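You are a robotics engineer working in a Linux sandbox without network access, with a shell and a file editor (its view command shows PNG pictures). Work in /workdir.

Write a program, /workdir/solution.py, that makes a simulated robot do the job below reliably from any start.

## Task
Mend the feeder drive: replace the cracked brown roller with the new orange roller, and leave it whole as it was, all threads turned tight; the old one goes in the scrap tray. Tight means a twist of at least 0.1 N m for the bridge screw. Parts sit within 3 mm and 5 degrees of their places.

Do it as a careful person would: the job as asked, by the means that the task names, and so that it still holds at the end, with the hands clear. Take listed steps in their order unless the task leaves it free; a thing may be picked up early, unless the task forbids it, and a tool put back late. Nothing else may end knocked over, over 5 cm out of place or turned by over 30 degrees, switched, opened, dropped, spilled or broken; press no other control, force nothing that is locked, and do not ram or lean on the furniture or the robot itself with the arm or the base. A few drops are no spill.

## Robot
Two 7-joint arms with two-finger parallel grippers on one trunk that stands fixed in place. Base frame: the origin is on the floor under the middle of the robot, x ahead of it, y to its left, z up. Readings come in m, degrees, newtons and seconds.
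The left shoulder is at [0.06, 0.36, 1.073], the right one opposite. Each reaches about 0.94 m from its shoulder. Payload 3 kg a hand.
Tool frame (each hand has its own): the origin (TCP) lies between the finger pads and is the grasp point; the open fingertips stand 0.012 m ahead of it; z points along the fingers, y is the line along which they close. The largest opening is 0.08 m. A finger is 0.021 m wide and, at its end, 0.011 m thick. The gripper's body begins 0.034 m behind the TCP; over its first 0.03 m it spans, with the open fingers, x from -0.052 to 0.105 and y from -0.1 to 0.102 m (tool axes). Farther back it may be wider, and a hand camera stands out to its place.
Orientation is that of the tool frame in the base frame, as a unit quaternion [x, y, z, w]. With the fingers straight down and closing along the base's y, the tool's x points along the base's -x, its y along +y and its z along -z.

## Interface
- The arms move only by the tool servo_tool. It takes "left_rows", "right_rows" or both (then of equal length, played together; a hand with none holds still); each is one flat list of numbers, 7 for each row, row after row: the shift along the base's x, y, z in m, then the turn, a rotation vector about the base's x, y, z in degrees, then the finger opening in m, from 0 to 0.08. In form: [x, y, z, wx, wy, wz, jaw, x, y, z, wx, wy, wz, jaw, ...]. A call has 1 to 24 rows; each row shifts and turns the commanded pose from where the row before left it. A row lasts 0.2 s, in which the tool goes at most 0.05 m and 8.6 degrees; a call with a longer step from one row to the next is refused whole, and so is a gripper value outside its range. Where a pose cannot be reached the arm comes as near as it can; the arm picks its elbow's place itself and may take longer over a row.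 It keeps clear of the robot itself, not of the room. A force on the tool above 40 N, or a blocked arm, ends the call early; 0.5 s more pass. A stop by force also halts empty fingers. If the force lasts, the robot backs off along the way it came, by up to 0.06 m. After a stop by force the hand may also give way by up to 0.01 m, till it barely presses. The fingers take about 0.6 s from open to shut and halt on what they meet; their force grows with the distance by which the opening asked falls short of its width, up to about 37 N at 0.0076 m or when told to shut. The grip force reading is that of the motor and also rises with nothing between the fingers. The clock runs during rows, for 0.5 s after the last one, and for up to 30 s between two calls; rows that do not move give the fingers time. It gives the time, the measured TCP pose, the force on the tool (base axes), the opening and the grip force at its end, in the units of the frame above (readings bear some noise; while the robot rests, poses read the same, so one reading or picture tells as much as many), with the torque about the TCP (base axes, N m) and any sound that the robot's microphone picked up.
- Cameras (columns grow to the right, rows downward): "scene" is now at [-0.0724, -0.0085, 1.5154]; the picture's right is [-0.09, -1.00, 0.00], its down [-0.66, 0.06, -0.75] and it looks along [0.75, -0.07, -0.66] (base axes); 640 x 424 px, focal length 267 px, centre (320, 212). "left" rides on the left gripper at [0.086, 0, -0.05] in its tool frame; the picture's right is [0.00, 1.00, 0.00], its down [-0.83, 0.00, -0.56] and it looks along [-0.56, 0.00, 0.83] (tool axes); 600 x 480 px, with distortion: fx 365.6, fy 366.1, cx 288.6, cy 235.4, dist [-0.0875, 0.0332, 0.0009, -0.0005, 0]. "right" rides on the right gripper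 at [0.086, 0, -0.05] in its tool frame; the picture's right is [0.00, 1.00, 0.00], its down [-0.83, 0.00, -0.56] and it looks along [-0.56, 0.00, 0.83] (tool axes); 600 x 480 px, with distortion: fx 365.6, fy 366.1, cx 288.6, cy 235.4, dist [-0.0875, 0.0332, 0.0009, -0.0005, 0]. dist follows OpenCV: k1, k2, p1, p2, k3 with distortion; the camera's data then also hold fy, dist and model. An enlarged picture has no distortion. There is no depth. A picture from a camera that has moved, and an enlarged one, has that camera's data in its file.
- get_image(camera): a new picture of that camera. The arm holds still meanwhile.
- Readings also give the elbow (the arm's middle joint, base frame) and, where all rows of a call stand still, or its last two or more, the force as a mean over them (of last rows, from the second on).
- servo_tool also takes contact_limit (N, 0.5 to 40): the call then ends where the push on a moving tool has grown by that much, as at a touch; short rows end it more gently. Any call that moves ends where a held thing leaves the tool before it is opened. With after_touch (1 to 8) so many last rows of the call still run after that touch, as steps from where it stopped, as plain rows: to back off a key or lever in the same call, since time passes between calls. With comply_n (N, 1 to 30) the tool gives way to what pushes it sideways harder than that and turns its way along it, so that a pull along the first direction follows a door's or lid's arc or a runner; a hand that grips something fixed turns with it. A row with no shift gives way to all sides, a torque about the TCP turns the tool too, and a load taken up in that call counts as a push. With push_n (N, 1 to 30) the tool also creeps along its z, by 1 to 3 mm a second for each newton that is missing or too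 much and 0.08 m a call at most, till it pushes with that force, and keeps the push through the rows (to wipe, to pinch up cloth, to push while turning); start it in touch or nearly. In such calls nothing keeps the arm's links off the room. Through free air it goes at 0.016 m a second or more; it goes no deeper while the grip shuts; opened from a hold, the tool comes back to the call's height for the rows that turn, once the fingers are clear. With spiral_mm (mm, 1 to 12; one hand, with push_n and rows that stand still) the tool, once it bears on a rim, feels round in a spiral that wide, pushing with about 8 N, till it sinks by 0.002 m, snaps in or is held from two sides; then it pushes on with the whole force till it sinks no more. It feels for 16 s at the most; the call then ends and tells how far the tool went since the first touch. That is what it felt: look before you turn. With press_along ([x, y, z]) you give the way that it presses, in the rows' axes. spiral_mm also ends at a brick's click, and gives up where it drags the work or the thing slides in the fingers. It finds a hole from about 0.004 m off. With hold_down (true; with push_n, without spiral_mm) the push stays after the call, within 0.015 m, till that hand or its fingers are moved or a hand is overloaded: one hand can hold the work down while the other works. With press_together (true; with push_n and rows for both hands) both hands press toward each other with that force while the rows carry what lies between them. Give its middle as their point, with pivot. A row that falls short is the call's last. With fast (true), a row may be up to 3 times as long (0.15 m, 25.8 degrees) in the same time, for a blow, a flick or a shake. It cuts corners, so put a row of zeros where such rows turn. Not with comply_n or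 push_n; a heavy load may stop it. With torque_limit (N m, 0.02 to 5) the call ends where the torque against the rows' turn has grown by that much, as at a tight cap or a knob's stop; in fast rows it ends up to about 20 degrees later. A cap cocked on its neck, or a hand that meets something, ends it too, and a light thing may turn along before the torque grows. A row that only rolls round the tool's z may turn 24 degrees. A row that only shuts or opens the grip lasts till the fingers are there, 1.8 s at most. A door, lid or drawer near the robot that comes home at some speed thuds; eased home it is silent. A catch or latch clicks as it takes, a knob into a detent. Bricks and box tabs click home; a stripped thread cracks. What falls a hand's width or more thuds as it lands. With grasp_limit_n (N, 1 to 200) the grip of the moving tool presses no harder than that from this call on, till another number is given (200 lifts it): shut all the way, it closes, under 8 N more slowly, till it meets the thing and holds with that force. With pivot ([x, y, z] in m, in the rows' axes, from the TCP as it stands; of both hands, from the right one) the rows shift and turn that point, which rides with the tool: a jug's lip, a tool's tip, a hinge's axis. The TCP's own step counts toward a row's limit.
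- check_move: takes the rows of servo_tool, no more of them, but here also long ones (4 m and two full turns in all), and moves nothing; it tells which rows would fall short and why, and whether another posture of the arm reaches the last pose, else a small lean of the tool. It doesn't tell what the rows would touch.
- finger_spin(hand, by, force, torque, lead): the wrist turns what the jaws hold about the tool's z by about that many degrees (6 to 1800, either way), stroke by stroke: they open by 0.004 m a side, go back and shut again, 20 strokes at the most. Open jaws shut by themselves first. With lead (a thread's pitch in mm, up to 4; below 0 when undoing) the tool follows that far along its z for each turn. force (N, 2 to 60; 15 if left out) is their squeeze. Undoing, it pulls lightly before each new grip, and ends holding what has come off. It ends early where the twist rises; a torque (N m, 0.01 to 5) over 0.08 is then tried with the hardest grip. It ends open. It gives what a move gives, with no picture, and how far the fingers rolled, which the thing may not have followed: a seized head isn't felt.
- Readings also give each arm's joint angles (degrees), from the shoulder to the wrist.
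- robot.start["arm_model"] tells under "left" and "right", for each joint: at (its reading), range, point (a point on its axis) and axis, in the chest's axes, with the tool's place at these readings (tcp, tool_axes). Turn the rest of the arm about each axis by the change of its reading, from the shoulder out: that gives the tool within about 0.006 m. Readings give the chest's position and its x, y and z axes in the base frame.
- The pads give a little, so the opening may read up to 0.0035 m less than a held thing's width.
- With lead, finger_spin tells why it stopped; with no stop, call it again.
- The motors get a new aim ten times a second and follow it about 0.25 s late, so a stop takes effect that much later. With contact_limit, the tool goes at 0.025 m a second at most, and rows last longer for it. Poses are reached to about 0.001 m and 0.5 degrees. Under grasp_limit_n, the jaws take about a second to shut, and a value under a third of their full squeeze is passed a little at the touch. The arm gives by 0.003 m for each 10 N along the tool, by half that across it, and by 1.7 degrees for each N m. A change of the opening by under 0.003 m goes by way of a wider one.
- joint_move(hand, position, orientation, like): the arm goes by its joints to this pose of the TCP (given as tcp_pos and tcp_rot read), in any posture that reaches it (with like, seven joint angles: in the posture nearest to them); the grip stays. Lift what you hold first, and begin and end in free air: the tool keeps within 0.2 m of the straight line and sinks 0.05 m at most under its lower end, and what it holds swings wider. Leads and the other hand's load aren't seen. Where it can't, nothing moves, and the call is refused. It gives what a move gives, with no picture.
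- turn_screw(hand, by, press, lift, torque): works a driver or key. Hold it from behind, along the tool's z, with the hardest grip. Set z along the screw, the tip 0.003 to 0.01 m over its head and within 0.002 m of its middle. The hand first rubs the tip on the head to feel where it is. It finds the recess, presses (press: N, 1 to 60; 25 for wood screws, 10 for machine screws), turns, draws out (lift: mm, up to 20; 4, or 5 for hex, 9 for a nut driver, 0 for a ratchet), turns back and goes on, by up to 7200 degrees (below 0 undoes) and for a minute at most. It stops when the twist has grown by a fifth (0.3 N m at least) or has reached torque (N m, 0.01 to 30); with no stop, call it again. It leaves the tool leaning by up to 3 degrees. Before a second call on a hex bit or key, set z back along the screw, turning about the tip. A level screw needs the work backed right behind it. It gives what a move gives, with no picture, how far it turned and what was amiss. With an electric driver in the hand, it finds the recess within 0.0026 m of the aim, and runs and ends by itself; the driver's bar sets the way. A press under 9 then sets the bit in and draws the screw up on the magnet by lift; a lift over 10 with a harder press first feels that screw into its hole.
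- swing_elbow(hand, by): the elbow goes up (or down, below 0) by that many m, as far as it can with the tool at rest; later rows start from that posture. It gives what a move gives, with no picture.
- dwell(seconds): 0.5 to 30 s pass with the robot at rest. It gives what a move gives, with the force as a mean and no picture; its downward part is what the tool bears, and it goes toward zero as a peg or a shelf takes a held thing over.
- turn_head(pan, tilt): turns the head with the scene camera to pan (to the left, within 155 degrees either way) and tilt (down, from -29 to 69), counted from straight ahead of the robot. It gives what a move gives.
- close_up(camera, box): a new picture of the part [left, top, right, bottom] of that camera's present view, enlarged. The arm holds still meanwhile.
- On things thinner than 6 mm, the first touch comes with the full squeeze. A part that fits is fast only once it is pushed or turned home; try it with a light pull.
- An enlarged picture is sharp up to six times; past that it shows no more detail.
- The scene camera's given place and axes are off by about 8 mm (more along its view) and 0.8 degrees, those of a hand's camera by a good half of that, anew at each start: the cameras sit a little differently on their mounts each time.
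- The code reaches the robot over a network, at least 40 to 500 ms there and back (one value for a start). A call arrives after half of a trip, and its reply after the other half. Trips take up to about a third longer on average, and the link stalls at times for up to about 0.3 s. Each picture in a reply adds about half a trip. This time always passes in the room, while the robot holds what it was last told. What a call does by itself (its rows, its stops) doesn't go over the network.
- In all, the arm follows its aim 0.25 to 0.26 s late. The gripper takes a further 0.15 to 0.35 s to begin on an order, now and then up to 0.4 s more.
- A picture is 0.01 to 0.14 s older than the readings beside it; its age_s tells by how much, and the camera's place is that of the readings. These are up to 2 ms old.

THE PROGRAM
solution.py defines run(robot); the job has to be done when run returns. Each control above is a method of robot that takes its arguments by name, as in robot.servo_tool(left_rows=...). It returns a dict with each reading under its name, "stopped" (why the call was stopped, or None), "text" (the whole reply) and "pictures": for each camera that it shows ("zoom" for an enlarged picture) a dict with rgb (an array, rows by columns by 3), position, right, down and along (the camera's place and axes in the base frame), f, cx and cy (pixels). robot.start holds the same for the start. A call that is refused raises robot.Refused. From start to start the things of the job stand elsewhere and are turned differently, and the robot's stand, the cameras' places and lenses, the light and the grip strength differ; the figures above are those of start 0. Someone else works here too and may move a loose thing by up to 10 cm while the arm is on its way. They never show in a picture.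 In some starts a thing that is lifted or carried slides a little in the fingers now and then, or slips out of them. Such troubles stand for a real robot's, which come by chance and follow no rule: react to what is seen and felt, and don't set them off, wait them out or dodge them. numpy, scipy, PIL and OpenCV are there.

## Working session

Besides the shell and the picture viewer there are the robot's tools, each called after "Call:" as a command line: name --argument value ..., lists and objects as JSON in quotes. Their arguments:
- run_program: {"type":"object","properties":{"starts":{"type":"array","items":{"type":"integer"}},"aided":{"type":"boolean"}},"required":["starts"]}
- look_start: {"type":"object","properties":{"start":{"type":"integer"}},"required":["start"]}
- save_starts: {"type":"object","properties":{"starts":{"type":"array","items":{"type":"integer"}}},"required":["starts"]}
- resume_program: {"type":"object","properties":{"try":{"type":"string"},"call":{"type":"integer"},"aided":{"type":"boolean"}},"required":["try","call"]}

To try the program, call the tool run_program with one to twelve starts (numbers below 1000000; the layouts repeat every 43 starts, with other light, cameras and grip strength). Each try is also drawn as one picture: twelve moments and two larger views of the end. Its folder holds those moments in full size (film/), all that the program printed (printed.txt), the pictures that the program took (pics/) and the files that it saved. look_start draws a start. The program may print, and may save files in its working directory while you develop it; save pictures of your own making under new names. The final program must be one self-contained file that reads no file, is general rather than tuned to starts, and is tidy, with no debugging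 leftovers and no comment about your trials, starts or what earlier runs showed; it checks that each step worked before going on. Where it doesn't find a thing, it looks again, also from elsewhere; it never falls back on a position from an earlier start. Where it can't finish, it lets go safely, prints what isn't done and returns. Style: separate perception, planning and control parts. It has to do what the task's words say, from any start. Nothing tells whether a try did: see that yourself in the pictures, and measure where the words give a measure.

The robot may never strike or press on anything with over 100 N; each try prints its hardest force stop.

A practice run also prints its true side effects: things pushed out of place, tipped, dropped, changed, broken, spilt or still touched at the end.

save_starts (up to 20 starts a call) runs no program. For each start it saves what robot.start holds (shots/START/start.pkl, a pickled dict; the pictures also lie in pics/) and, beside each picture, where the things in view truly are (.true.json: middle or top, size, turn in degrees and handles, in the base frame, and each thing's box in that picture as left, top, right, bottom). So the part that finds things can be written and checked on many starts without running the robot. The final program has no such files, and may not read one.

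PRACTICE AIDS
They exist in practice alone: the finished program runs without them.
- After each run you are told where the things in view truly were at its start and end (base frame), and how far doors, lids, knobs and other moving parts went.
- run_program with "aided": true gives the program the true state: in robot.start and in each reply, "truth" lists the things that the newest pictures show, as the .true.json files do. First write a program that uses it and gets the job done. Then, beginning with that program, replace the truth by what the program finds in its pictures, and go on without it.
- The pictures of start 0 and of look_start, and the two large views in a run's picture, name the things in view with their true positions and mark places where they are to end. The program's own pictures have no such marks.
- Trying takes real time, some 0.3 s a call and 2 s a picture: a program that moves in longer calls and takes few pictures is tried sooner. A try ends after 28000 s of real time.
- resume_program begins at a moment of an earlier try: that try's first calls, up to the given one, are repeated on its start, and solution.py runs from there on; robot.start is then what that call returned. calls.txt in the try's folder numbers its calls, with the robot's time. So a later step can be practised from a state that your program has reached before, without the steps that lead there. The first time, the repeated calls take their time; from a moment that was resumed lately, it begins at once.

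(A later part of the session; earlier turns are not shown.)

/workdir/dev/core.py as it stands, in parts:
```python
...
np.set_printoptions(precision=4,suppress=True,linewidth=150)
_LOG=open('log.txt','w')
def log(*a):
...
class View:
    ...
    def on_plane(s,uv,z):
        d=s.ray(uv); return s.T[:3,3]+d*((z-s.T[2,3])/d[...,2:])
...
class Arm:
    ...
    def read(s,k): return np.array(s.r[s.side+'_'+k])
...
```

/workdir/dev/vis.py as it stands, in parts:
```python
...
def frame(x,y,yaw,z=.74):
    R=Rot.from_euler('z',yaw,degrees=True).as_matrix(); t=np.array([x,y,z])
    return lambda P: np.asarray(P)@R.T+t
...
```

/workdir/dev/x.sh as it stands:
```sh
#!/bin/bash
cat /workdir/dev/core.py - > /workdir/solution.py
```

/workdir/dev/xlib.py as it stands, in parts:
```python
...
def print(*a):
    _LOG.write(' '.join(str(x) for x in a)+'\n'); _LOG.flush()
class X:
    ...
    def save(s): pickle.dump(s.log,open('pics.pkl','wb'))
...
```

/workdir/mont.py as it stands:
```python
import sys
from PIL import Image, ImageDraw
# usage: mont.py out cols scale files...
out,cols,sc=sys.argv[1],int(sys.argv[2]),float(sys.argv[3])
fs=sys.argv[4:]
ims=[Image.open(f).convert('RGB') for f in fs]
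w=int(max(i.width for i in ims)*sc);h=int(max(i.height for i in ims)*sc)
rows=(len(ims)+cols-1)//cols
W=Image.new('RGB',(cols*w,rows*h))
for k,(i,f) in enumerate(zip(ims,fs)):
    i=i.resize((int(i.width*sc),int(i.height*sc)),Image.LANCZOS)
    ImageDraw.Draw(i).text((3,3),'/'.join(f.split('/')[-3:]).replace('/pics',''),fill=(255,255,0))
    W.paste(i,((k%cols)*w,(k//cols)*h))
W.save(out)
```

Call:
run_program --starts '[0,1,2,3,4,5,6,7,8,9]' --aided true

```text
start 0: the program crashed; ended at 19 s after 12 calls; force stops 0; side effects: none; picture: runs/029_start0/film.png
truly, at the start (base frame, m): feeder drive base middle [0.826, -0.167, 0.767], turned -36.0 degrees; tape sprocket middle [0.808, -0.154, 0.772], turned -36.0 degrees; new orange roller middle [0.697, -0.413, 0.749], turned -144.0 degrees; brass spacer middle [0.844, -0.18, 0.781], turned -36.0 degrees; steel bridge middle [0.826, -0.167, 0.797], turned -36.0 degrees; bridge screw middle [0.769, -0.126, 0.789], turned -36.0 degrees; bridge screw middle [0.883, -0.208, 0.789], turned -36.0 degrees; cracked brown roller middle [0.844, -0.18, 0.768], turned -36.0 degrees; scrap top [0.78, 0.055, 0.744], turned 74.0 degrees; cross screwdriver middle [0.832, -0.356, 0.846], turned -107.0 degrees; scrap tray middle [0.78, 0.055, 0.755], turned 74.0 degrees
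truly, at the end (base frame, m): feeder drive base middle [0.826, -0.167, 0.767], turned -36.0 degrees; tape sprocket middle [0.808, -0.154, 0.772], turned -36.0 degrees; new orange roller middle [0.697, -0.413, 0.749], turned -144.0 degrees; steel bridge middle [0.826, -0.167, 0.797], turned -36.0 degrees; bridge screw middle [0.769, -0.126, 0.789], turned -36.0 degrees; cracked brown roller middle [0.844, -0.18, 0.768], turned -36.0 degrees; scrap top [0.78, 0.055, 0.744], turned 74.0 degrees; cross screwdriver middle [0.832, -0.356, 0.846], turned -107.0 degrees
Traceback (most recent call last):
  File "solution.py", line 262, in run
    R.go(R.view_pose(c('driver')+[0,0,.09],0,0,.2)); snap(R,'driver')
                     ~^^^^^^^^^^
  File "solution.py", line 255, in <lambda>
    c=lambda n:np.array(truth(tl,n)[0]['centre'])
                        ~~~~~~~~~~~^^^
IndexError: list index out of range

start 1: the program crashed; ended at 19 s after 12 calls; force stops 0; side effects: none; picture: runs/029_start1/film.png
truly, at the start (base frame, m): feeder drive base middle [0.73, -0.023, 0.767], turned -139.0 degrees; tape sprocket middle [0.747, -0.008, 0.772], turned -139.0 degrees; new orange roller middle [0.701, -0.25, 0.749], turned -16.0 degrees; brass spacer middle [0.713, -0.038, 0.781], turned -139.0 degrees; steel bridge middle [0.73, -0.023, 0.797], turned -139.0 degrees; bridge screw middle [0.782, 0.023, 0.789], turned -139.0 degrees; bridge screw middle [0.677, -0.069, 0.789], turned -139.0 degrees; cracked brown roller middle [0.713, -0.038, 0.768], turned -139.0 degrees; scrap top [0.85, 0.3, 0.744], turned -90.0 degrees; cross screwdriver middle [0.832, -0.255, 0.846], turned -107.0 degrees; scrap tray middle [0.85, 0.3, 0.755], turned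 -90.0 degrees
truly, at the end (base frame, m): feeder drive base middle [0.73, -0.023, 0.767], turned -139.0 degrees; tape sprocket middle [0.747, -0.008, 0.772], turned -139.0 degrees; new orange roller middle [0.701, -0.25, 0.749], turned -16.0 degrees; brass spacer middle [0.713, -0.038, 0.781], turned -139.0 degrees; steel bridge middle [0.73, -0.023, 0.797], turned -139.0 degrees; bridge screw middle [0.782, 0.023, 0.789], turned -139.0 degrees; bridge screw middle [0.677, -0.069, 0.789], turned -139.0 degrees; cracked brown roller middle [0.713, -0.038, 0.768], turned -139.0 degrees; scrap top [0.85, 0.3, 0.744], turned -90.0 degrees; cross screwdriver middle [0.832, -0.255, 0.846], turned -107.0 degrees
Traceback (most recent call last):
  File "solution.py", line 262, in run
    R.go(R.view_pose(c('driver')+[0,0,.09],0,0,.2)); snap(R,'driver')
                     ~^^^^^^^^^^
  File "solution.py", line 255, in <lambda>
    c=lambda n:np.array(truth(tl,n)[0]['centre'])
                        ~~~~~~~~~~~^^^
IndexError: list index out of range

start 2: the program crashed; ended at 21 s after 14 calls; force stops 0; side effects: none; picture: runs/029_start2/film.png
truly, at the start (base frame, m): feeder drive base middle [0.716, 0.037, 0.767], turned -83.0 degrees; tape sprocket middle [0.713, 0.059, 0.772], turned -83.0 degrees; new orange roller middle [0.629, -0.269, 0.749], turned 97.0 degrees; brass spacer middle [0.719, 0.014, 0.781], turned -83.0 degrees; steel bridge middle [0.716, 0.037, 0.797], turned -83.0 degrees; bridge screw middle [0.707, 0.106, 0.789], turned -83.0 degrees; bridge screw middle [0.725, -0.033, 0.789], turned -83.0 degrees; cracked brown roller middle [0.719, 0.014, 0.768], turned -83.0 degrees; scrap top [0.8, 0.25, 0.744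], turned -90.0 degrees; cross screwdriver middle [0.782, -0.306, 0.846], turned -107.0 degrees; scrap tray middle [0.8, 0.25, 0.755], turned -90.0 degrees
truly, at the end (base frame, m): feeder drive base middle [0.716, 0.037, 0.767], turned -83.0 degrees; tape sprocket middle [0.713, 0.059, 0.772], turned -83.0 degrees; new orange roller middle [0.629, -0.269, 0.749], turned 97.0 degrees; brass spacer middle [0.719, 0.014, 0.781], turned -83.0 degrees; steel bridge middle [0.716, 0.037, 0.797], turned -83.0 degrees; bridge screw middle [0.707, 0.106, 0.789], turned -83.0 degrees; bridge screw middle [0.725, -0.033, 0.789], turned -83.0 degrees; cracked brown roller middle [0.719, 0.014, 0.768], turned -83.0 degrees; scrap top [0.8, 0.25, 0.744], turned -90.0 degrees; cross screwdriver middle [0.782, -0.306, 0.846], turned -107.0 degrees
Traceback (most recent call last):
  File "solution.py", line 263, in run
    L.go(L.view_pose(c('scrap tray'),0,0,.28)); snap(L,'tray')
                     ~^^^^^^^^^^^^^^
  File "solution.py", line 255, in <lambda>
    c=lambda n:np.array(truth(tl,n)[0]['centre'])
                        ~~~~~~~~~~~^^^
IndexError: list index out of range

start 3: the program crashed; ended at 23 s after 14 calls; force stops 0; side effects: none; picture: runs/029_start3/film.png
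truly, at the start (base frame, m): feeder drive base middle [0.696, 0.046, 0.767], turned -40.0 degrees; tape sprocket middle [0.679, 0.06, 0.772], turned -40.0 degrees; new orange roller middle [0.733, -0.215, 0.749], turned 180.0 degrees; brass spacer middle [0.713, 0.031, 0.781], turned -40.0 degrees; steel bridge middle [0.696, 0.046, 0.797], turned -40.0 degrees; bridge screw middle [0.643, 0.091, 0.789], turned -40.0 degrees; bridge screw middle [0.749, 0.0, 0.789], turned -40.0 degrees; cracked brown roller middle [0.713, 0.031, 0.768], turned -40.0 degrees; scrap top [0.8, 0.25, 0.744], turned -90.0 degrees; cross screwdriver middle [0.782, -0.306, 0.846], turned -107.0 degrees; scrap tray middle [0.8, 0.25, 0.755], turned -90.0 degrees
truly, at the end (base frame, m): feeder drive base middle [0.696, 0.046, 0.767], turned -40.0 degrees; tape sprocket middle [0.679, 0.06, 0.772], turned -40.0 degrees; new orange roller middle [0.733, -0.215, 0.749], turned 180.0 degrees; steel bridge middle [0.696, 0.046, 0.797], turned -40.0 degrees; bridge screw middle [0.643, 0.091, 0.789], turned -40.0 degrees; bridge screw middle [0.749, 0.0, 0.789], turned -40.0 degrees; cracked brown roller middle [0.713, 0.031, 0.768], turned -40.0 degrees; scrap top [0.8, 0.25, 0.744], turned -90.0 degrees; cross screwdriver middle [0.782, -0.306, 0.846], turned -107.0 degrees
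Traceback (most recent call last):
  File "solution.py", line 263, in run
    L.go(L.view_pose(c('scrap tray'),0,0,.28)); snap(L,'tray')
                     ~^^^^^^^^^^^^^^
  File "solution.py", line 255, in <lambda>
    c=lambda n:np.array(truth(tl,n)[0]['centre'])
                        ~~~~~~~~~~~^^^
IndexError: list index out of range

start 4: the program crashed; ended at 24 s after 14 calls; force stops 0; side effects: none; picture: runs/029_start4/film.png
truly, at the start (base frame, m): feeder drive base middle [0.665, -0.046, 0.767], turned -86.0 degrees; tape sprocket middle [0.664, -0.024, 0.772], turned -86.0 degrees; new orange roller middle [0.674, -0.397, 0.749], turned 113.0 degrees; steel bridge middle [0.665, -0.046, 0.797], turned -86.0 degrees; bridge screw middle [0.66, 0.024, 0.789], turned -86.0 degrees; bridge screw middle [0.671, -0.116, 0.789], turned -86.0 degrees; cracked brown roller middle [0.667, -0.069, 0.768], turned -86.0 degrees; scrap top [0.8, 0.15, 0.744], turned -90.0 degrees; cross screwdriver middle [0.782, -0.406, 0.846], turned -107.0 degrees; scrap tray middle [0.8, 0.15, 0.755], turned -90.0 degrees; leaflet middle [0.977, -0.227, 0.873], turned -91.0 degrees
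truly, at the end (base frame, m): feeder drive base middle [0.665, -0.046, 0.767], turned -86.0 degrees; tape sprocket middle [0.664, -0.024, 0.772], turned -86.0 degrees; new orange roller middle [0.674, -0.397, 0.749], turned 113.0 degrees; steel bridge middle [0.665, -0.046, 0.797], turned -86.0 degrees; bridge screw middle [0.66, 0.024, 0.789], turned -86.0 degrees; bridge screw middle [0.671, -0.116, 0.789], turned -86.0 degrees; cracked brown roller middle [0.667, -0.069, 0.768], turned -86.0 degrees; scrap top [0.8, 0.15, 0.744], turned -90.0 degrees; cross screwdriver middle [0.782, -0.406, 0.846], turned -107.0 degrees; leaflet middle [0.977, -0.227, 0.873], turned -91.0 degrees
Traceback (most recent call last):
  File "solution.py", line 263, in run
    L.go(L.view_pose(c('scrap tray'),0,0,.28)); snap(L,'tray')
                     ~^^^^^^^^^^^^^^
  File "solution.py", line 255, in <lambda>
    c=lambda n:np.array(truth(tl,n)[0]['centre'])
                        ~~~~~~~~~~~^^^
IndexError: list index out of range

start 5: the program crashed; ended at 20 s after 14 calls; force stops 0; side effects: none; picture: runs/029_start5/film.png
truly, at the start (base frame, m): feeder drive base middle [0.647, 0.029, 0.767], turned -78.0 degrees; tape sprocket middle [0.642, 0.051, 0.772], turned -78.0 degrees; new orange roller middle [0.718, -0.181, 0.749], turned -25.0 degrees; brass spacer middle [0.651, 0.007, 0.781], turned -78.0 degrees; steel bridge middle [0.647, 0.029, 0.797], turned -78.0 degrees; bridge screw middle [0.632, 0.097, 0.789], turned -78.0 degrees; bridge screw middle [0.661, -0.04, 0.789], turned -78.0 degrees; cracked brown roller middle [0.651, 0.007, 0.768], turned -78.0 degrees; scrap top [0.8, 0.25, 0.744], turned -90.0 degrees; scrap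 tray middle [0.8, 0.25, 0.755], turned -90.0 degrees; cross screwdriver middle [0.782, -0.306, 0.846], turned -107.0 degrees
truly, at the end (base frame, m): feeder drive base middle [0.647, 0.029, 0.767], turned -78.0 degrees; tape sprocket middle [0.642, 0.051, 0.772], turned -78.0 degrees; new orange roller middle [0.718, -0.181, 0.749], turned -25.0 degrees; brass spacer middle [0.651, 0.007, 0.781], turned -78.0 degrees; steel bridge middle [0.647, 0.029, 0.797], turned -78.0 degrees; bridge screw middle [0.632, 0.097, 0.789], turned -78.0 degrees; bridge screw middle [0.661, -0.04, 0.789], turned -78.0 degrees; cracked brown roller middle [0.651, 0.007, 0.768], turned -78.0 degrees; scrap top [0.8, 0.25, 0.744], turned -90.0 degrees; cross screwdriver middle [0.782, -0.306, 0.846], turned -107.0 degrees; leaflet middle [1.012, -0.065, 0.873], turned -105.0 degrees
Traceback (most recent call last):
  File "solution.py", line 263, in run
    L.go(L.view_pose(c('scrap tray'),0,0,.28)); snap(L,'tray')
                     ~^^^^^^^^^^^^^^
  File "solution.py", line 255, in <lambda>
    c=lambda n:np.array(truth(tl,n)[0]['centre'])
                        ~~~~~~~~~~~^^^
IndexError: list index out of range

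start 6: the program crashed; ended at 19 s after 12 calls; force stops 0; side effects: none; picture: runs/029_start6/film.png
truly, at the start (base frame, m): feeder drive base middle [0.735, -0.167, 0.767], turned -45.0 degrees; tape sprocket middle [0.719, -0.151, 0.772], turned -45.0 degrees; new orange roller middle [0.646, -0.349, 0.749], turned 78.0 degrees; brass spacer middle [0.751, -0.183, 0.781], turned -45.0 degrees; steel bridge middle [0.735, -0.167, 0.797], turned -45.0 degrees; bridge screw middle [0.685, -0.118, 0.789], turned -45.0 degrees; bridge screw middle [0.785, -0.216, 0.789], turned -45.0 degrees; cracked brown roller middle [0.751, -0.183, 0.768], turned -45.0 degrees; scrap top [0.85, 0.2, 0.744], turned -90.0 degrees; cross screwdriver middle [0.832, -0.356, 0.846], turned -107.0 degrees; scrap tray middle [0.85, 0.2, 0.755], turned -90.0 degrees
truly, at the end (base frame, m): feeder drive base middle [0.735, -0.167, 0.767], turned -45.0 degrees; tape sprocket middle [0.719, -0.151, 0.772], turned -45.0 degrees; new orange roller middle [0.646, -0.349, 0.749], turned 78.0 degrees; brass spacer middle [0.751, -0.183, 0.781], turned -45.0 degrees; steel bridge middle [0.735, -0.167, 0.797], turned -45.0 degrees; bridge screw middle [0.685, -0.118, 0.789], turned -45.0 degrees; bridge screw middle [0.785, -0.216, 0.789], turned -45.0 degrees; cracked brown roller middle [0.751, -0.183, 0.768], turned -45.0 degrees; scrap top [0.85, 0.2, 0.744], turned -90.0 degrees; cross screwdriver middle [0.832, -0.356, 0.846], turned -107.0 degrees
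Traceback (most recent call last):
  File "solution.py", line 262, in run
    R.go(R.view_pose(c('driver')+[0,0,.09],0,0,.2)); snap(R,'driver')
                     ~^^^^^^^^^^
  File "solution.py", line 255, in <lambda>
    c=lambda n:np.array(truth(tl,n)[0]['centre'])
                        ~~~~~~~~~~~^^^
IndexError: list index out of range

start 7: the program crashed; ended at 24 s after 14 calls; force stops 0; side effects: none; picture: runs/029_start7/film.png
truly, at the start (base frame, m): feeder drive base middle [0.677, -0.026, 0.767], turned -68.0 degrees; tape sprocket middle [0.668, -0.005, 0.772], turned -68.0 degrees; new orange roller middle [0.685, -0.271, 0.749], turned -131.0 degrees; brass spacer middle [0.685, -0.047, 0.781], turned -68.0 degrees; steel bridge middle [0.677, -0.026, 0.797], turned -68.0 degrees; bridge screw middle [0.651, 0.039, 0.789], turned -68.0 degrees; bridge screw middle [0.703, -0.091, 0.789], turned -68.0 degrees; cracked brown roller middle [0.685, -0.047, 0.768], turned -68.0 degrees; scrap top [0.8, 0.25, 0.744], turned -90.0 degrees; cross screwdriver middle [0.782, -0.306, 0.846], turned -107.0 degrees; scrap tray middle [0.8, 0.25, 0.755], turned -90.0 degrees
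truly, at the end (base frame, m): feeder drive base middle [0.677, -0.026, 0.767], turned -68.0 degrees; tape sprocket middle [0.668, -0.005, 0.772], turned -68.0 degrees; new orange roller middle [0.685, -0.271, 0.749], turned -131.0 degrees; brass spacer middle [0.685, -0.047, 0.781], turned -68.0 degrees; steel bridge middle [0.677, -0.026, 0.797], turned -68.0 degrees; bridge screw middle [0.651, 0.039, 0.789], turned -68.0 degrees; bridge screw middle [0.703, -0.091, 0.789], turned -68.0 degrees; cracked brown roller middle [0.685, -0.047, 0.768], turned -68.0 degrees; scrap top [0.8, 0.25, 0.744], turned -90.0 degrees; cross screwdriver middle [0.782, -0.306, 0.846], turned -107.0 degrees
Traceback (most recent call last):
  File "solution.py", line 263, in run
    L.go(L.view_pose(c('scrap tray'),0,0,.28)); snap(L,'tray')
                     ~^^^^^^^^^^^^^^
  File "solution.py", line 255, in <lambda>
    c=lambda n:np.array(truth(tl,n)[0]['centre'])
                        ~~~~~~~~~~~^^^
IndexError: list index out of range

start 8: the program crashed; ended at 21 s after 12 calls; force stops 0; side effects: none; picture: runs/029_start8/film.png
truly, at the start (base frame, m): feeder drive base middle [0.768, 0.011, 0.767], turned -93.0 degrees; tape sprocket middle [0.769, 0.034, 0.772], turned -93.0 degrees; new orange roller middle [0.687, -0.245, 0.749], turned -51.0 degrees; brass spacer middle [0.767, -0.011, 0.781], turned -93.0 degrees; steel bridge middle [0.768, 0.011, 0.797], turned -93.0 degrees; bridge screw middle [0.772, 0.081, 0.789], turned -93.0 degrees; bridge screw middle [0.764, -0.059, 0.789], turned -93.0 degrees; cracked brown roller middle [0.767, -0.011, 0.768], turned -93.0 degrees; scrap top [0.85, 0.3, 0.744], turned -90.0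 degrees; cross screwdriver middle [0.832, -0.255, 0.846], turned -107.0 degrees; scrap tray middle [0.85, 0.3, 0.755], turned -90.0 degrees
truly, at the end (base frame, m): feeder drive base middle [0.768, 0.011, 0.767], turned -93.0 degrees; tape sprocket middle [0.769, 0.034, 0.772], turned -93.0 degrees; new orange roller middle [0.687, -0.245, 0.749], turned -51.0 degrees; brass spacer middle [0.767, -0.011, 0.781], turned -93.0 degrees; steel bridge middle [0.768, 0.011, 0.797], turned -93.0 degrees; bridge screw middle [0.772, 0.081, 0.789], turned -93.0 degrees; bridge screw middle [0.764, -0.059, 0.789], turned -93.0 degrees; cracked brown roller middle [0.767, -0.011, 0.768], turned -93.0 degrees; scrap top [0.85, 0.3, 0.744], turned -90.0 degrees; cross screwdriver middle [0.832, -0.255, 0.846], turned -107.0 degrees
Traceback (most recent call last):
  File "solution.py", line 262, in run
    R.go(R.view_pose(c('driver')+[0,0,.09],0,0,.2)); snap(R,'driver')
                     ~^^^^^^^^^^
  File "solution.py", line 255, in <lambda>
    c=lambda n:np.array(truth(tl,n)[0]['centre'])
                        ~~~~~~~~~~~^^^
IndexError: list index out of range

start 9: the program crashed; ended at 16 s after 12 calls; force stops 0; side effects: none; picture: runs/029_start9/film.png
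truly, at the start (base frame, m): feeder drive base middle [0.726, -0.065, 0.767], turned -87.0 degrees; tape sprocket middle [0.725, -0.043, 0.772], turned -87.0 degrees; new orange roller middle [0.656, -0.273, 0.749], turned 142.0 degrees; brass spacer middle [0.727, -0.088, 0.781], turned -87.0 degrees; steel bridge middle [0.726, -0.065, 0.797], turned -87.0 degrees; bridge screw middle [0.722, 0.005, 0.789], turned -87.0 degrees; bridge screw middle [0.73, -0.135, 0.789], turned -87.0 degrees; cracked brown roller middle [0.727, -0.088, 0.768], turned -87.0 degrees; scrap top [0.85, 0.2, 0.744], turned -90.0 degrees; cross screwdriver middle [0.832, -0.355, 0.846], turned -107.0 degrees; scrap tray middle [0.85, 0.2, 0.755], turned -90.0 degrees
truly, at the end (base frame, m): feeder drive base middle [0.726, -0.065, 0.767], turned -87.0 degrees; tape sprocket middle [0.725, -0.043, 0.772], turned -87.0 degrees; new orange roller middle [0.656, -0.273, 0.749], turned 142.0 degrees; brass spacer middle [0.727, -0.088, 0.781], turned -87.0 degrees; steel bridge middle [0.726, -0.065, 0.797], turned -87.0 degrees; bridge screw middle [0.722, 0.005, 0.789], turned -87.0 degrees; bridge screw middle [0.73, -0.135, 0.789], turned -87.0 degrees; cracked brown roller middle [0.727, -0.088, 0.768], turned -87.0 degrees; scrap top [0.85, 0.2, 0.744], turned -90.0 degrees; cross screwdriver middle [0.832, -0.355, 0.846], turned -107.0 degrees
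Traceback (most recent call last):
  File "solution.py", line 262, in run
    R.go(R.view_pose(c('driver')+[0,0,.09],0,0,.2)); snap(R,'driver')
                     ~^^^^^^^^^^
  File "solution.py", line 255, in <lambda>
    c=lambda n:np.array(truth(tl,n)[0]['centre'])
                        ~~~~~~~~~~~^^^
IndexError: list index out of range
```

```bash
cd /workdir && ls runs/029_start0/pics; python3 mont.py m.png 4 0.72 runs/029_start{0,2,4,9}/pics/00[1-9]_scene.png runs/029_start{0,2,4,9}/pics/*_zoom.png
```

```text
000_left.json
000_left.png
000_right.json
000_right.png
000_scene.json
000_scene.png
003_scene.json
003_scene.png
004_zoom.json
004_zoom.png
008_right.json
008_right.png
010_right.json
010_right.png
014_right.json
014_right.png
```

View /workdir/m.png

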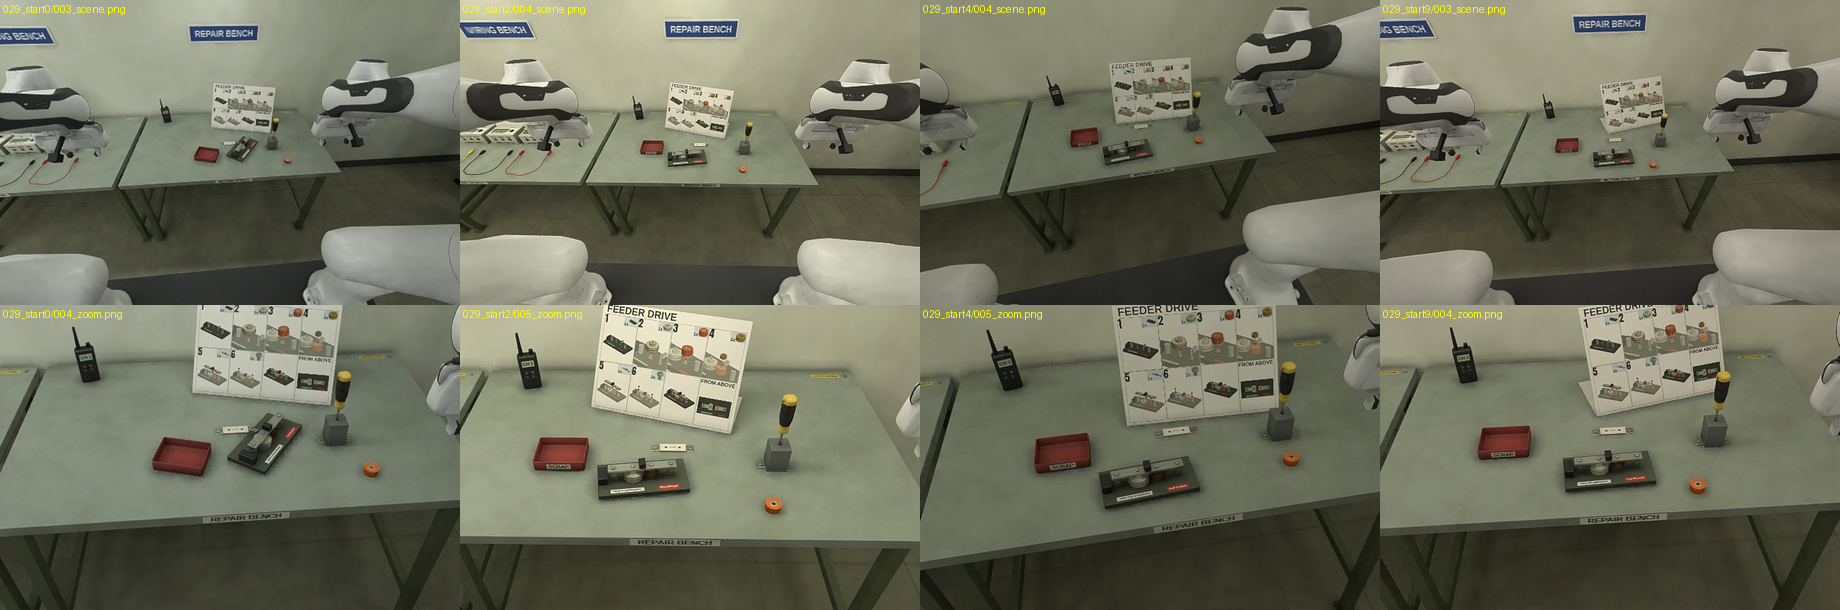

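```bash
cd /workdir && cat runs/029_start0/pics/004_zoom.json | cut -c1-600; echo; cat runs/029_start0/pics/008_right.json | cut -c1-700; echo; cat > dev/data.py <<'EOF'
import json,glob,re,pickle,numpy as np,cv2
from PIL import Image
def pic(f):
    p=json.load(open(f[:-4]+'.json')); p['rgb']=np.array(Image.open(f).convert('RGB')); p['file']=f; return p
def truth(n):
    out={}; cur=None
    for l in open('/workdir/truth20.txt'):
        m=re.match(r'(\d+) \[',l)
        if m: cur=int(m.group(1))
        elif cur==n:
            m=re.match(r'\s+([a-z ]+) (\[.*?\]) (\[.*?\]) (\S+)',l)
            if m: out[m.group(1)]=(np.array(eval(m.group(2))),float(m.group(4)))
    return out
def pics(run): return [pic(f) for f in sorted(glob.glob('/workdir/runs/%s/pics/*.png'%run)) if '/000_' not in f]
EOF
cat > dev/t6.py <<'EOF'
import sys; sys.path.insert(0,'/workdir/dev')
from data import *
exec(open('/workdir/dev/core.py').read().replace("open('log.txt','w')","sys.stdout"))
for n in range(10):
    t=truth(n); row=[]
    for p in pics('029_start%d'%n)[1:]:
        v=View(p); H,W=v.img.shape[:2]
        uv=np.mgrid[5:W:10,5:H:10].reshape(2,-1).T; P=v.on_plane(uv,.74); m=(P[:,0]>.55)&(P[:,0]<.9)&(P[:,1]>-.55)&(P[:,1]<.42)
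        row.append(np.median(v.img[uv[m,1],uv[m,0]],0).astype(int).tolist())
    print(n,row)
EOF
python3 dev/t6.py; python3 mont.py m.png 5 0.62 runs/029_start{2,4,7}/pics/*_right.png
```

```text
{"position": [-0.0724, -0.0085, 1.5154], "right": [-0.0925, -0.9957, 0.0], "down": [-0.6577, 0.0611, -0.7508], "along": [0.7476, -0.0694, -0.6606], "f": 624.7, "cx": 329.2, "cy": 203.7, "age_s": 0.025}

{"position": [0.6213, -0.1669, 1.0588], "right": [-0.0001, 1.0, 0.0001], "down": [0.8273, 0.0, 0.5617], "along": [0.5617, 0.0002, -0.8273], "f": 365.6, "cx": 288.6, "cy": 235.4, "fy": 366.1, "dist": [-0.0875, 0.0332, 0.0009, -0.0005, 0], "model": "radial", "age_s": 0.022}
Traceback (most recent call last):
  File "/workdir/dev/t6.py", line 5, in <module>
    t=truth(n); row=[]
TypeError: truth() missing 1 required positional argument: 'name'
```

View /workdir/m.png

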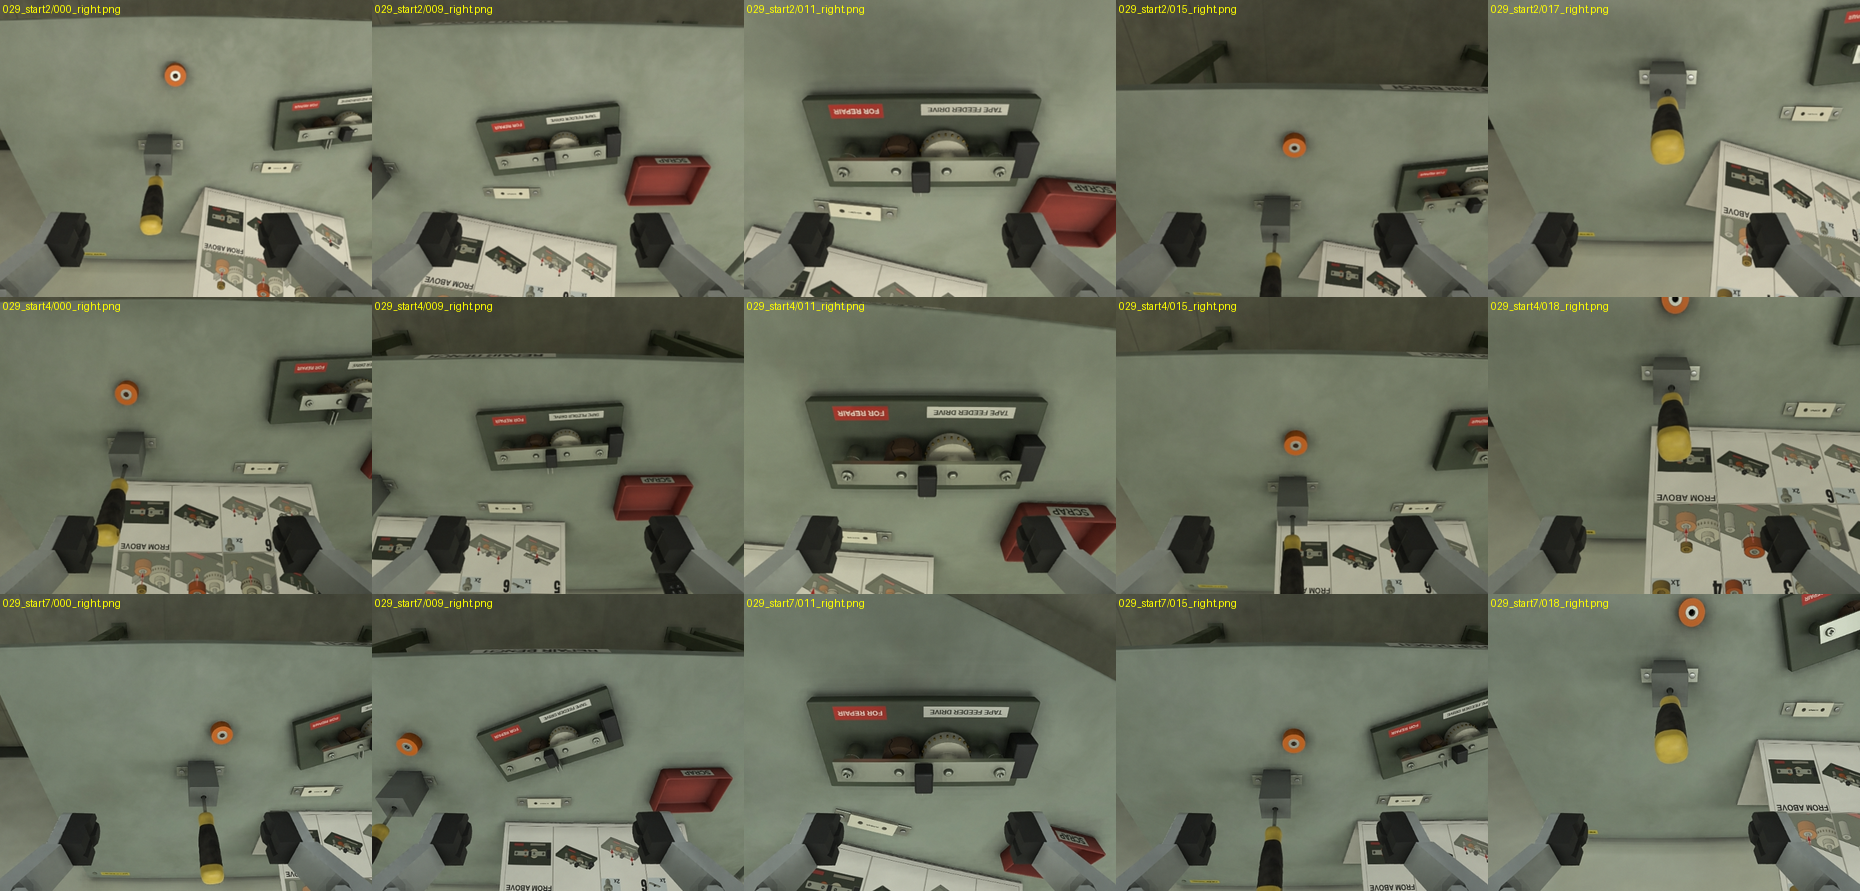

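```bash
cd /workdir && mkdir -p src && cat > src/1_geometry.py <<'EOF'
"""Mend the feeder drive: swap its cracked roller for the new one.

The fingers undo and run in the two bridge screws, which ride in the bridge while it is off; the screwdriver
tightens them. Lengths are in metres and angles in degrees; a pose is a 4 x 4 matrix.
"""
from dataclasses import dataclass

import cv2
import numpy as np
from numpy.linalg import inv, norm
from scipy.ndimage import distance_transform_edt, gaussian_filter1d
from scipy.optimize import least_squares
from scipy.spatial import ConvexHull
from scipy.spatial.transform import Rotation


# ======================================================================================================================
# Geometry
# ======================================================================================================================

def pose(position=(0, 0, 0), rotation=np.eye(3)):
    matrix = np.eye(4)
    matrix[:3, :3], matrix[:3, 3] = rotation, position
    return matrix


def turn(axis, angle):
    return Rotation.from_euler(axis, angle, degrees=True).as_matrix()


def flat(position, yaw=0):
    return pose(position, turn("z", yaw))


def twist(step):
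    return pose(step[:3], Rotation.from_rotvec(step[3:], degrees=True).as_matrix())


def raised(frame, height):
    return pose((0, 0, height)) @ frame


def apply(frame, points):
    return np.asarray(points, float) @ frame[:3, :3].T + frame[:3, 3]


def heading(vector):
    return np.degrees(np.arctan2(vector[1], vector[0]))


def yaw_of(frame):
    return heading(frame[:, 0])


def tilt_of(frame):
    return np.degrees(np.arccos(min(1, abs(frame[2, 2]))))


def levelled(frame):
    return flat(frame[:3, 3], yaw_of(frame))


def wrap(angle, middle=0, period=360):
    return (angle - middle + period / 2) % period + middle - period / 2


def align(source, target):
    """The smallest rotation that turns one direction into another."""
    return Rotation.align_vectors([target], [source])[0].as_matrix()


def grid(xs, ys, zs):
    return np.array([(x, y, z) for x in np.ravel(xs) for y in np.ravel(ys) for z in np.ravel(zs)], float)


def rectangle(xs, ys, z):
    return grid(xs, ys, z)[[0, 2, 3, 1]]


def circle(radius, centre=(0, 0, 0), count=32):
    angles = np.linspace(0, 2 * np.pi, count, endpoint=False)
    return radius * np.c_[np.cos(angles), np.sin(angles), np.zeros(count)] + centre


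def cylinder(radius, bottom, top):
    return np.vstack([circle(radius, (0, 0, bottom)), circle(radius, (0, 0, top))])


EOF
cat > dev/t7.py <<'EOF'
import sys; sys.path.insert(0,'/workdir/dev')
import data
from data import *
exec(open('/workdir/dev/core.py').read().replace("open('log.txt','w')","sys.stdout"))
def classes(img,tint):
    rel=cv2.GaussianBlur(img,(0,0),.8)/tint; r,g,b=np.moveaxis(rel,2,0); t=r+g+b+.1
    a,c=(r-g)/t,(g-b)/t; s=np.hypot(a,c); h=np.degrees(np.arctan2(c,a)); L=rel.mean(2)
    out=np.zeros(img.shape,np.uint8)+128
    for m,col in[((L<.62)&(s<.15),(40,90,40)),(L<.3,(0,0,0)),((L>1.2)&(s<.12),(255,255,255)),((s>.11)&(s<=.28)&(h>0)&(h<35)&(L<.7),(110,60,30)),((s>.27)&(h>-20)&(h<12),(255,0,0)),((s>.28)&(h>14)&(h<45),(255,140,0)),((s>.14)&(h>48)&(h<90),(255,255,0))]: out[m]=col
    return out
def tint(v):
    H,W=v.img.shape[:2]
    uv=np.mgrid[5:W:10,5:H:10].reshape(2,-1).T; P=v.on_plane(uv,.74); m=(P[:,0]>.55)&(P[:,0]<.9)&(P[:,1]>-.55)&(P[:,1]<.42)
    return np.median(v.img[uv[m,1],uv[m,0]],0)
ims=[]
for n in range(10):
    ps=pics('029_start%d'%n)[1:]; print(n,[tint(View(p)).astype(int).tolist() for p in ps])
    if n in(0,2,4,9):
        for i in(0,2,3): ims.append(cv2.resize(classes(View(ps[i]).img,tint(View(ps[min(i,1)]))),(480,360),interpolation=cv2.INTER_AREA))
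t=tint(View(pics('029_start5')[2]))
for f in['025_start5/pics/114_right','025_start5/pics/142_right','025_start5/pics/152_right','026_start5/pics/246_right']:
    ims.append(cv2.resize(classes(pic('/workdir/runs/%s.png'%f)['rgb'].astype(np.float32),t),(480,360),interpolation=cv2.INTER_AREA))
Image.fromarray(np.vstack([np.hstack(ims[i:i+4]) for i in range(0,16,4)])).save('/workdir/m.png')
EOF
python3 dev/t7.py; python3 - <<'EOF'
import pickle
s=pickle.load(open('/workdir/shots/0/start.pkl','rb'))
m=s['arm_model']
for k in('left','right'):
    print(k,type(m[k]), {a:(b if a!='joints' else [(j['at'],j['range'],j['point']) for j in (b[0],b[1],b[6])]) for a,b in m[k].items()} if isinstance(m[k],dict) else m[k])
EOF
```

```text
0 [[119, 129, 111], [114, 114, 97], [108, 108, 93], [124, 126, 107]]
1 [[112, 125, 108], [122, 133, 114], [118, 130, 112], [132, 145, 125]]
2 [[143, 149, 123], [136, 142, 119], [123, 126, 107], [119, 124, 104], [122, 127, 106]]
3 [[127, 132, 109], [121, 129, 108], [114, 120, 100], [129, 136, 115], [113, 120, 100]]
4 [[103, 108, 89], [113, 121, 100], [113, 120, 99], [114, 122, 100], [109, 115, 95]]
5 [[141, 157, 142], [131, 142, 126], [129, 140, 124], [133, 144, 127], [129, 140, 123]]
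6 [[153, 159, 135], [125, 132, 115], [122, 130, 112], [129, 137, 119]]
7 [[113, 126, 111], [117, 127, 110], [111, 121, 105], [115, 125, 108], [114, 123, 107]]
8 [[146, 159, 139], [129, 136, 116], [118, 124, 105], [130, 136, 116]]
9 [[120, 123, 102], [130, 138, 117], [121, 128, 109], [122, 129, 110]]Traceback (most recent call last):
  File "<stdin>", line 3, in <module>
KeyError: 'arm_model'
```

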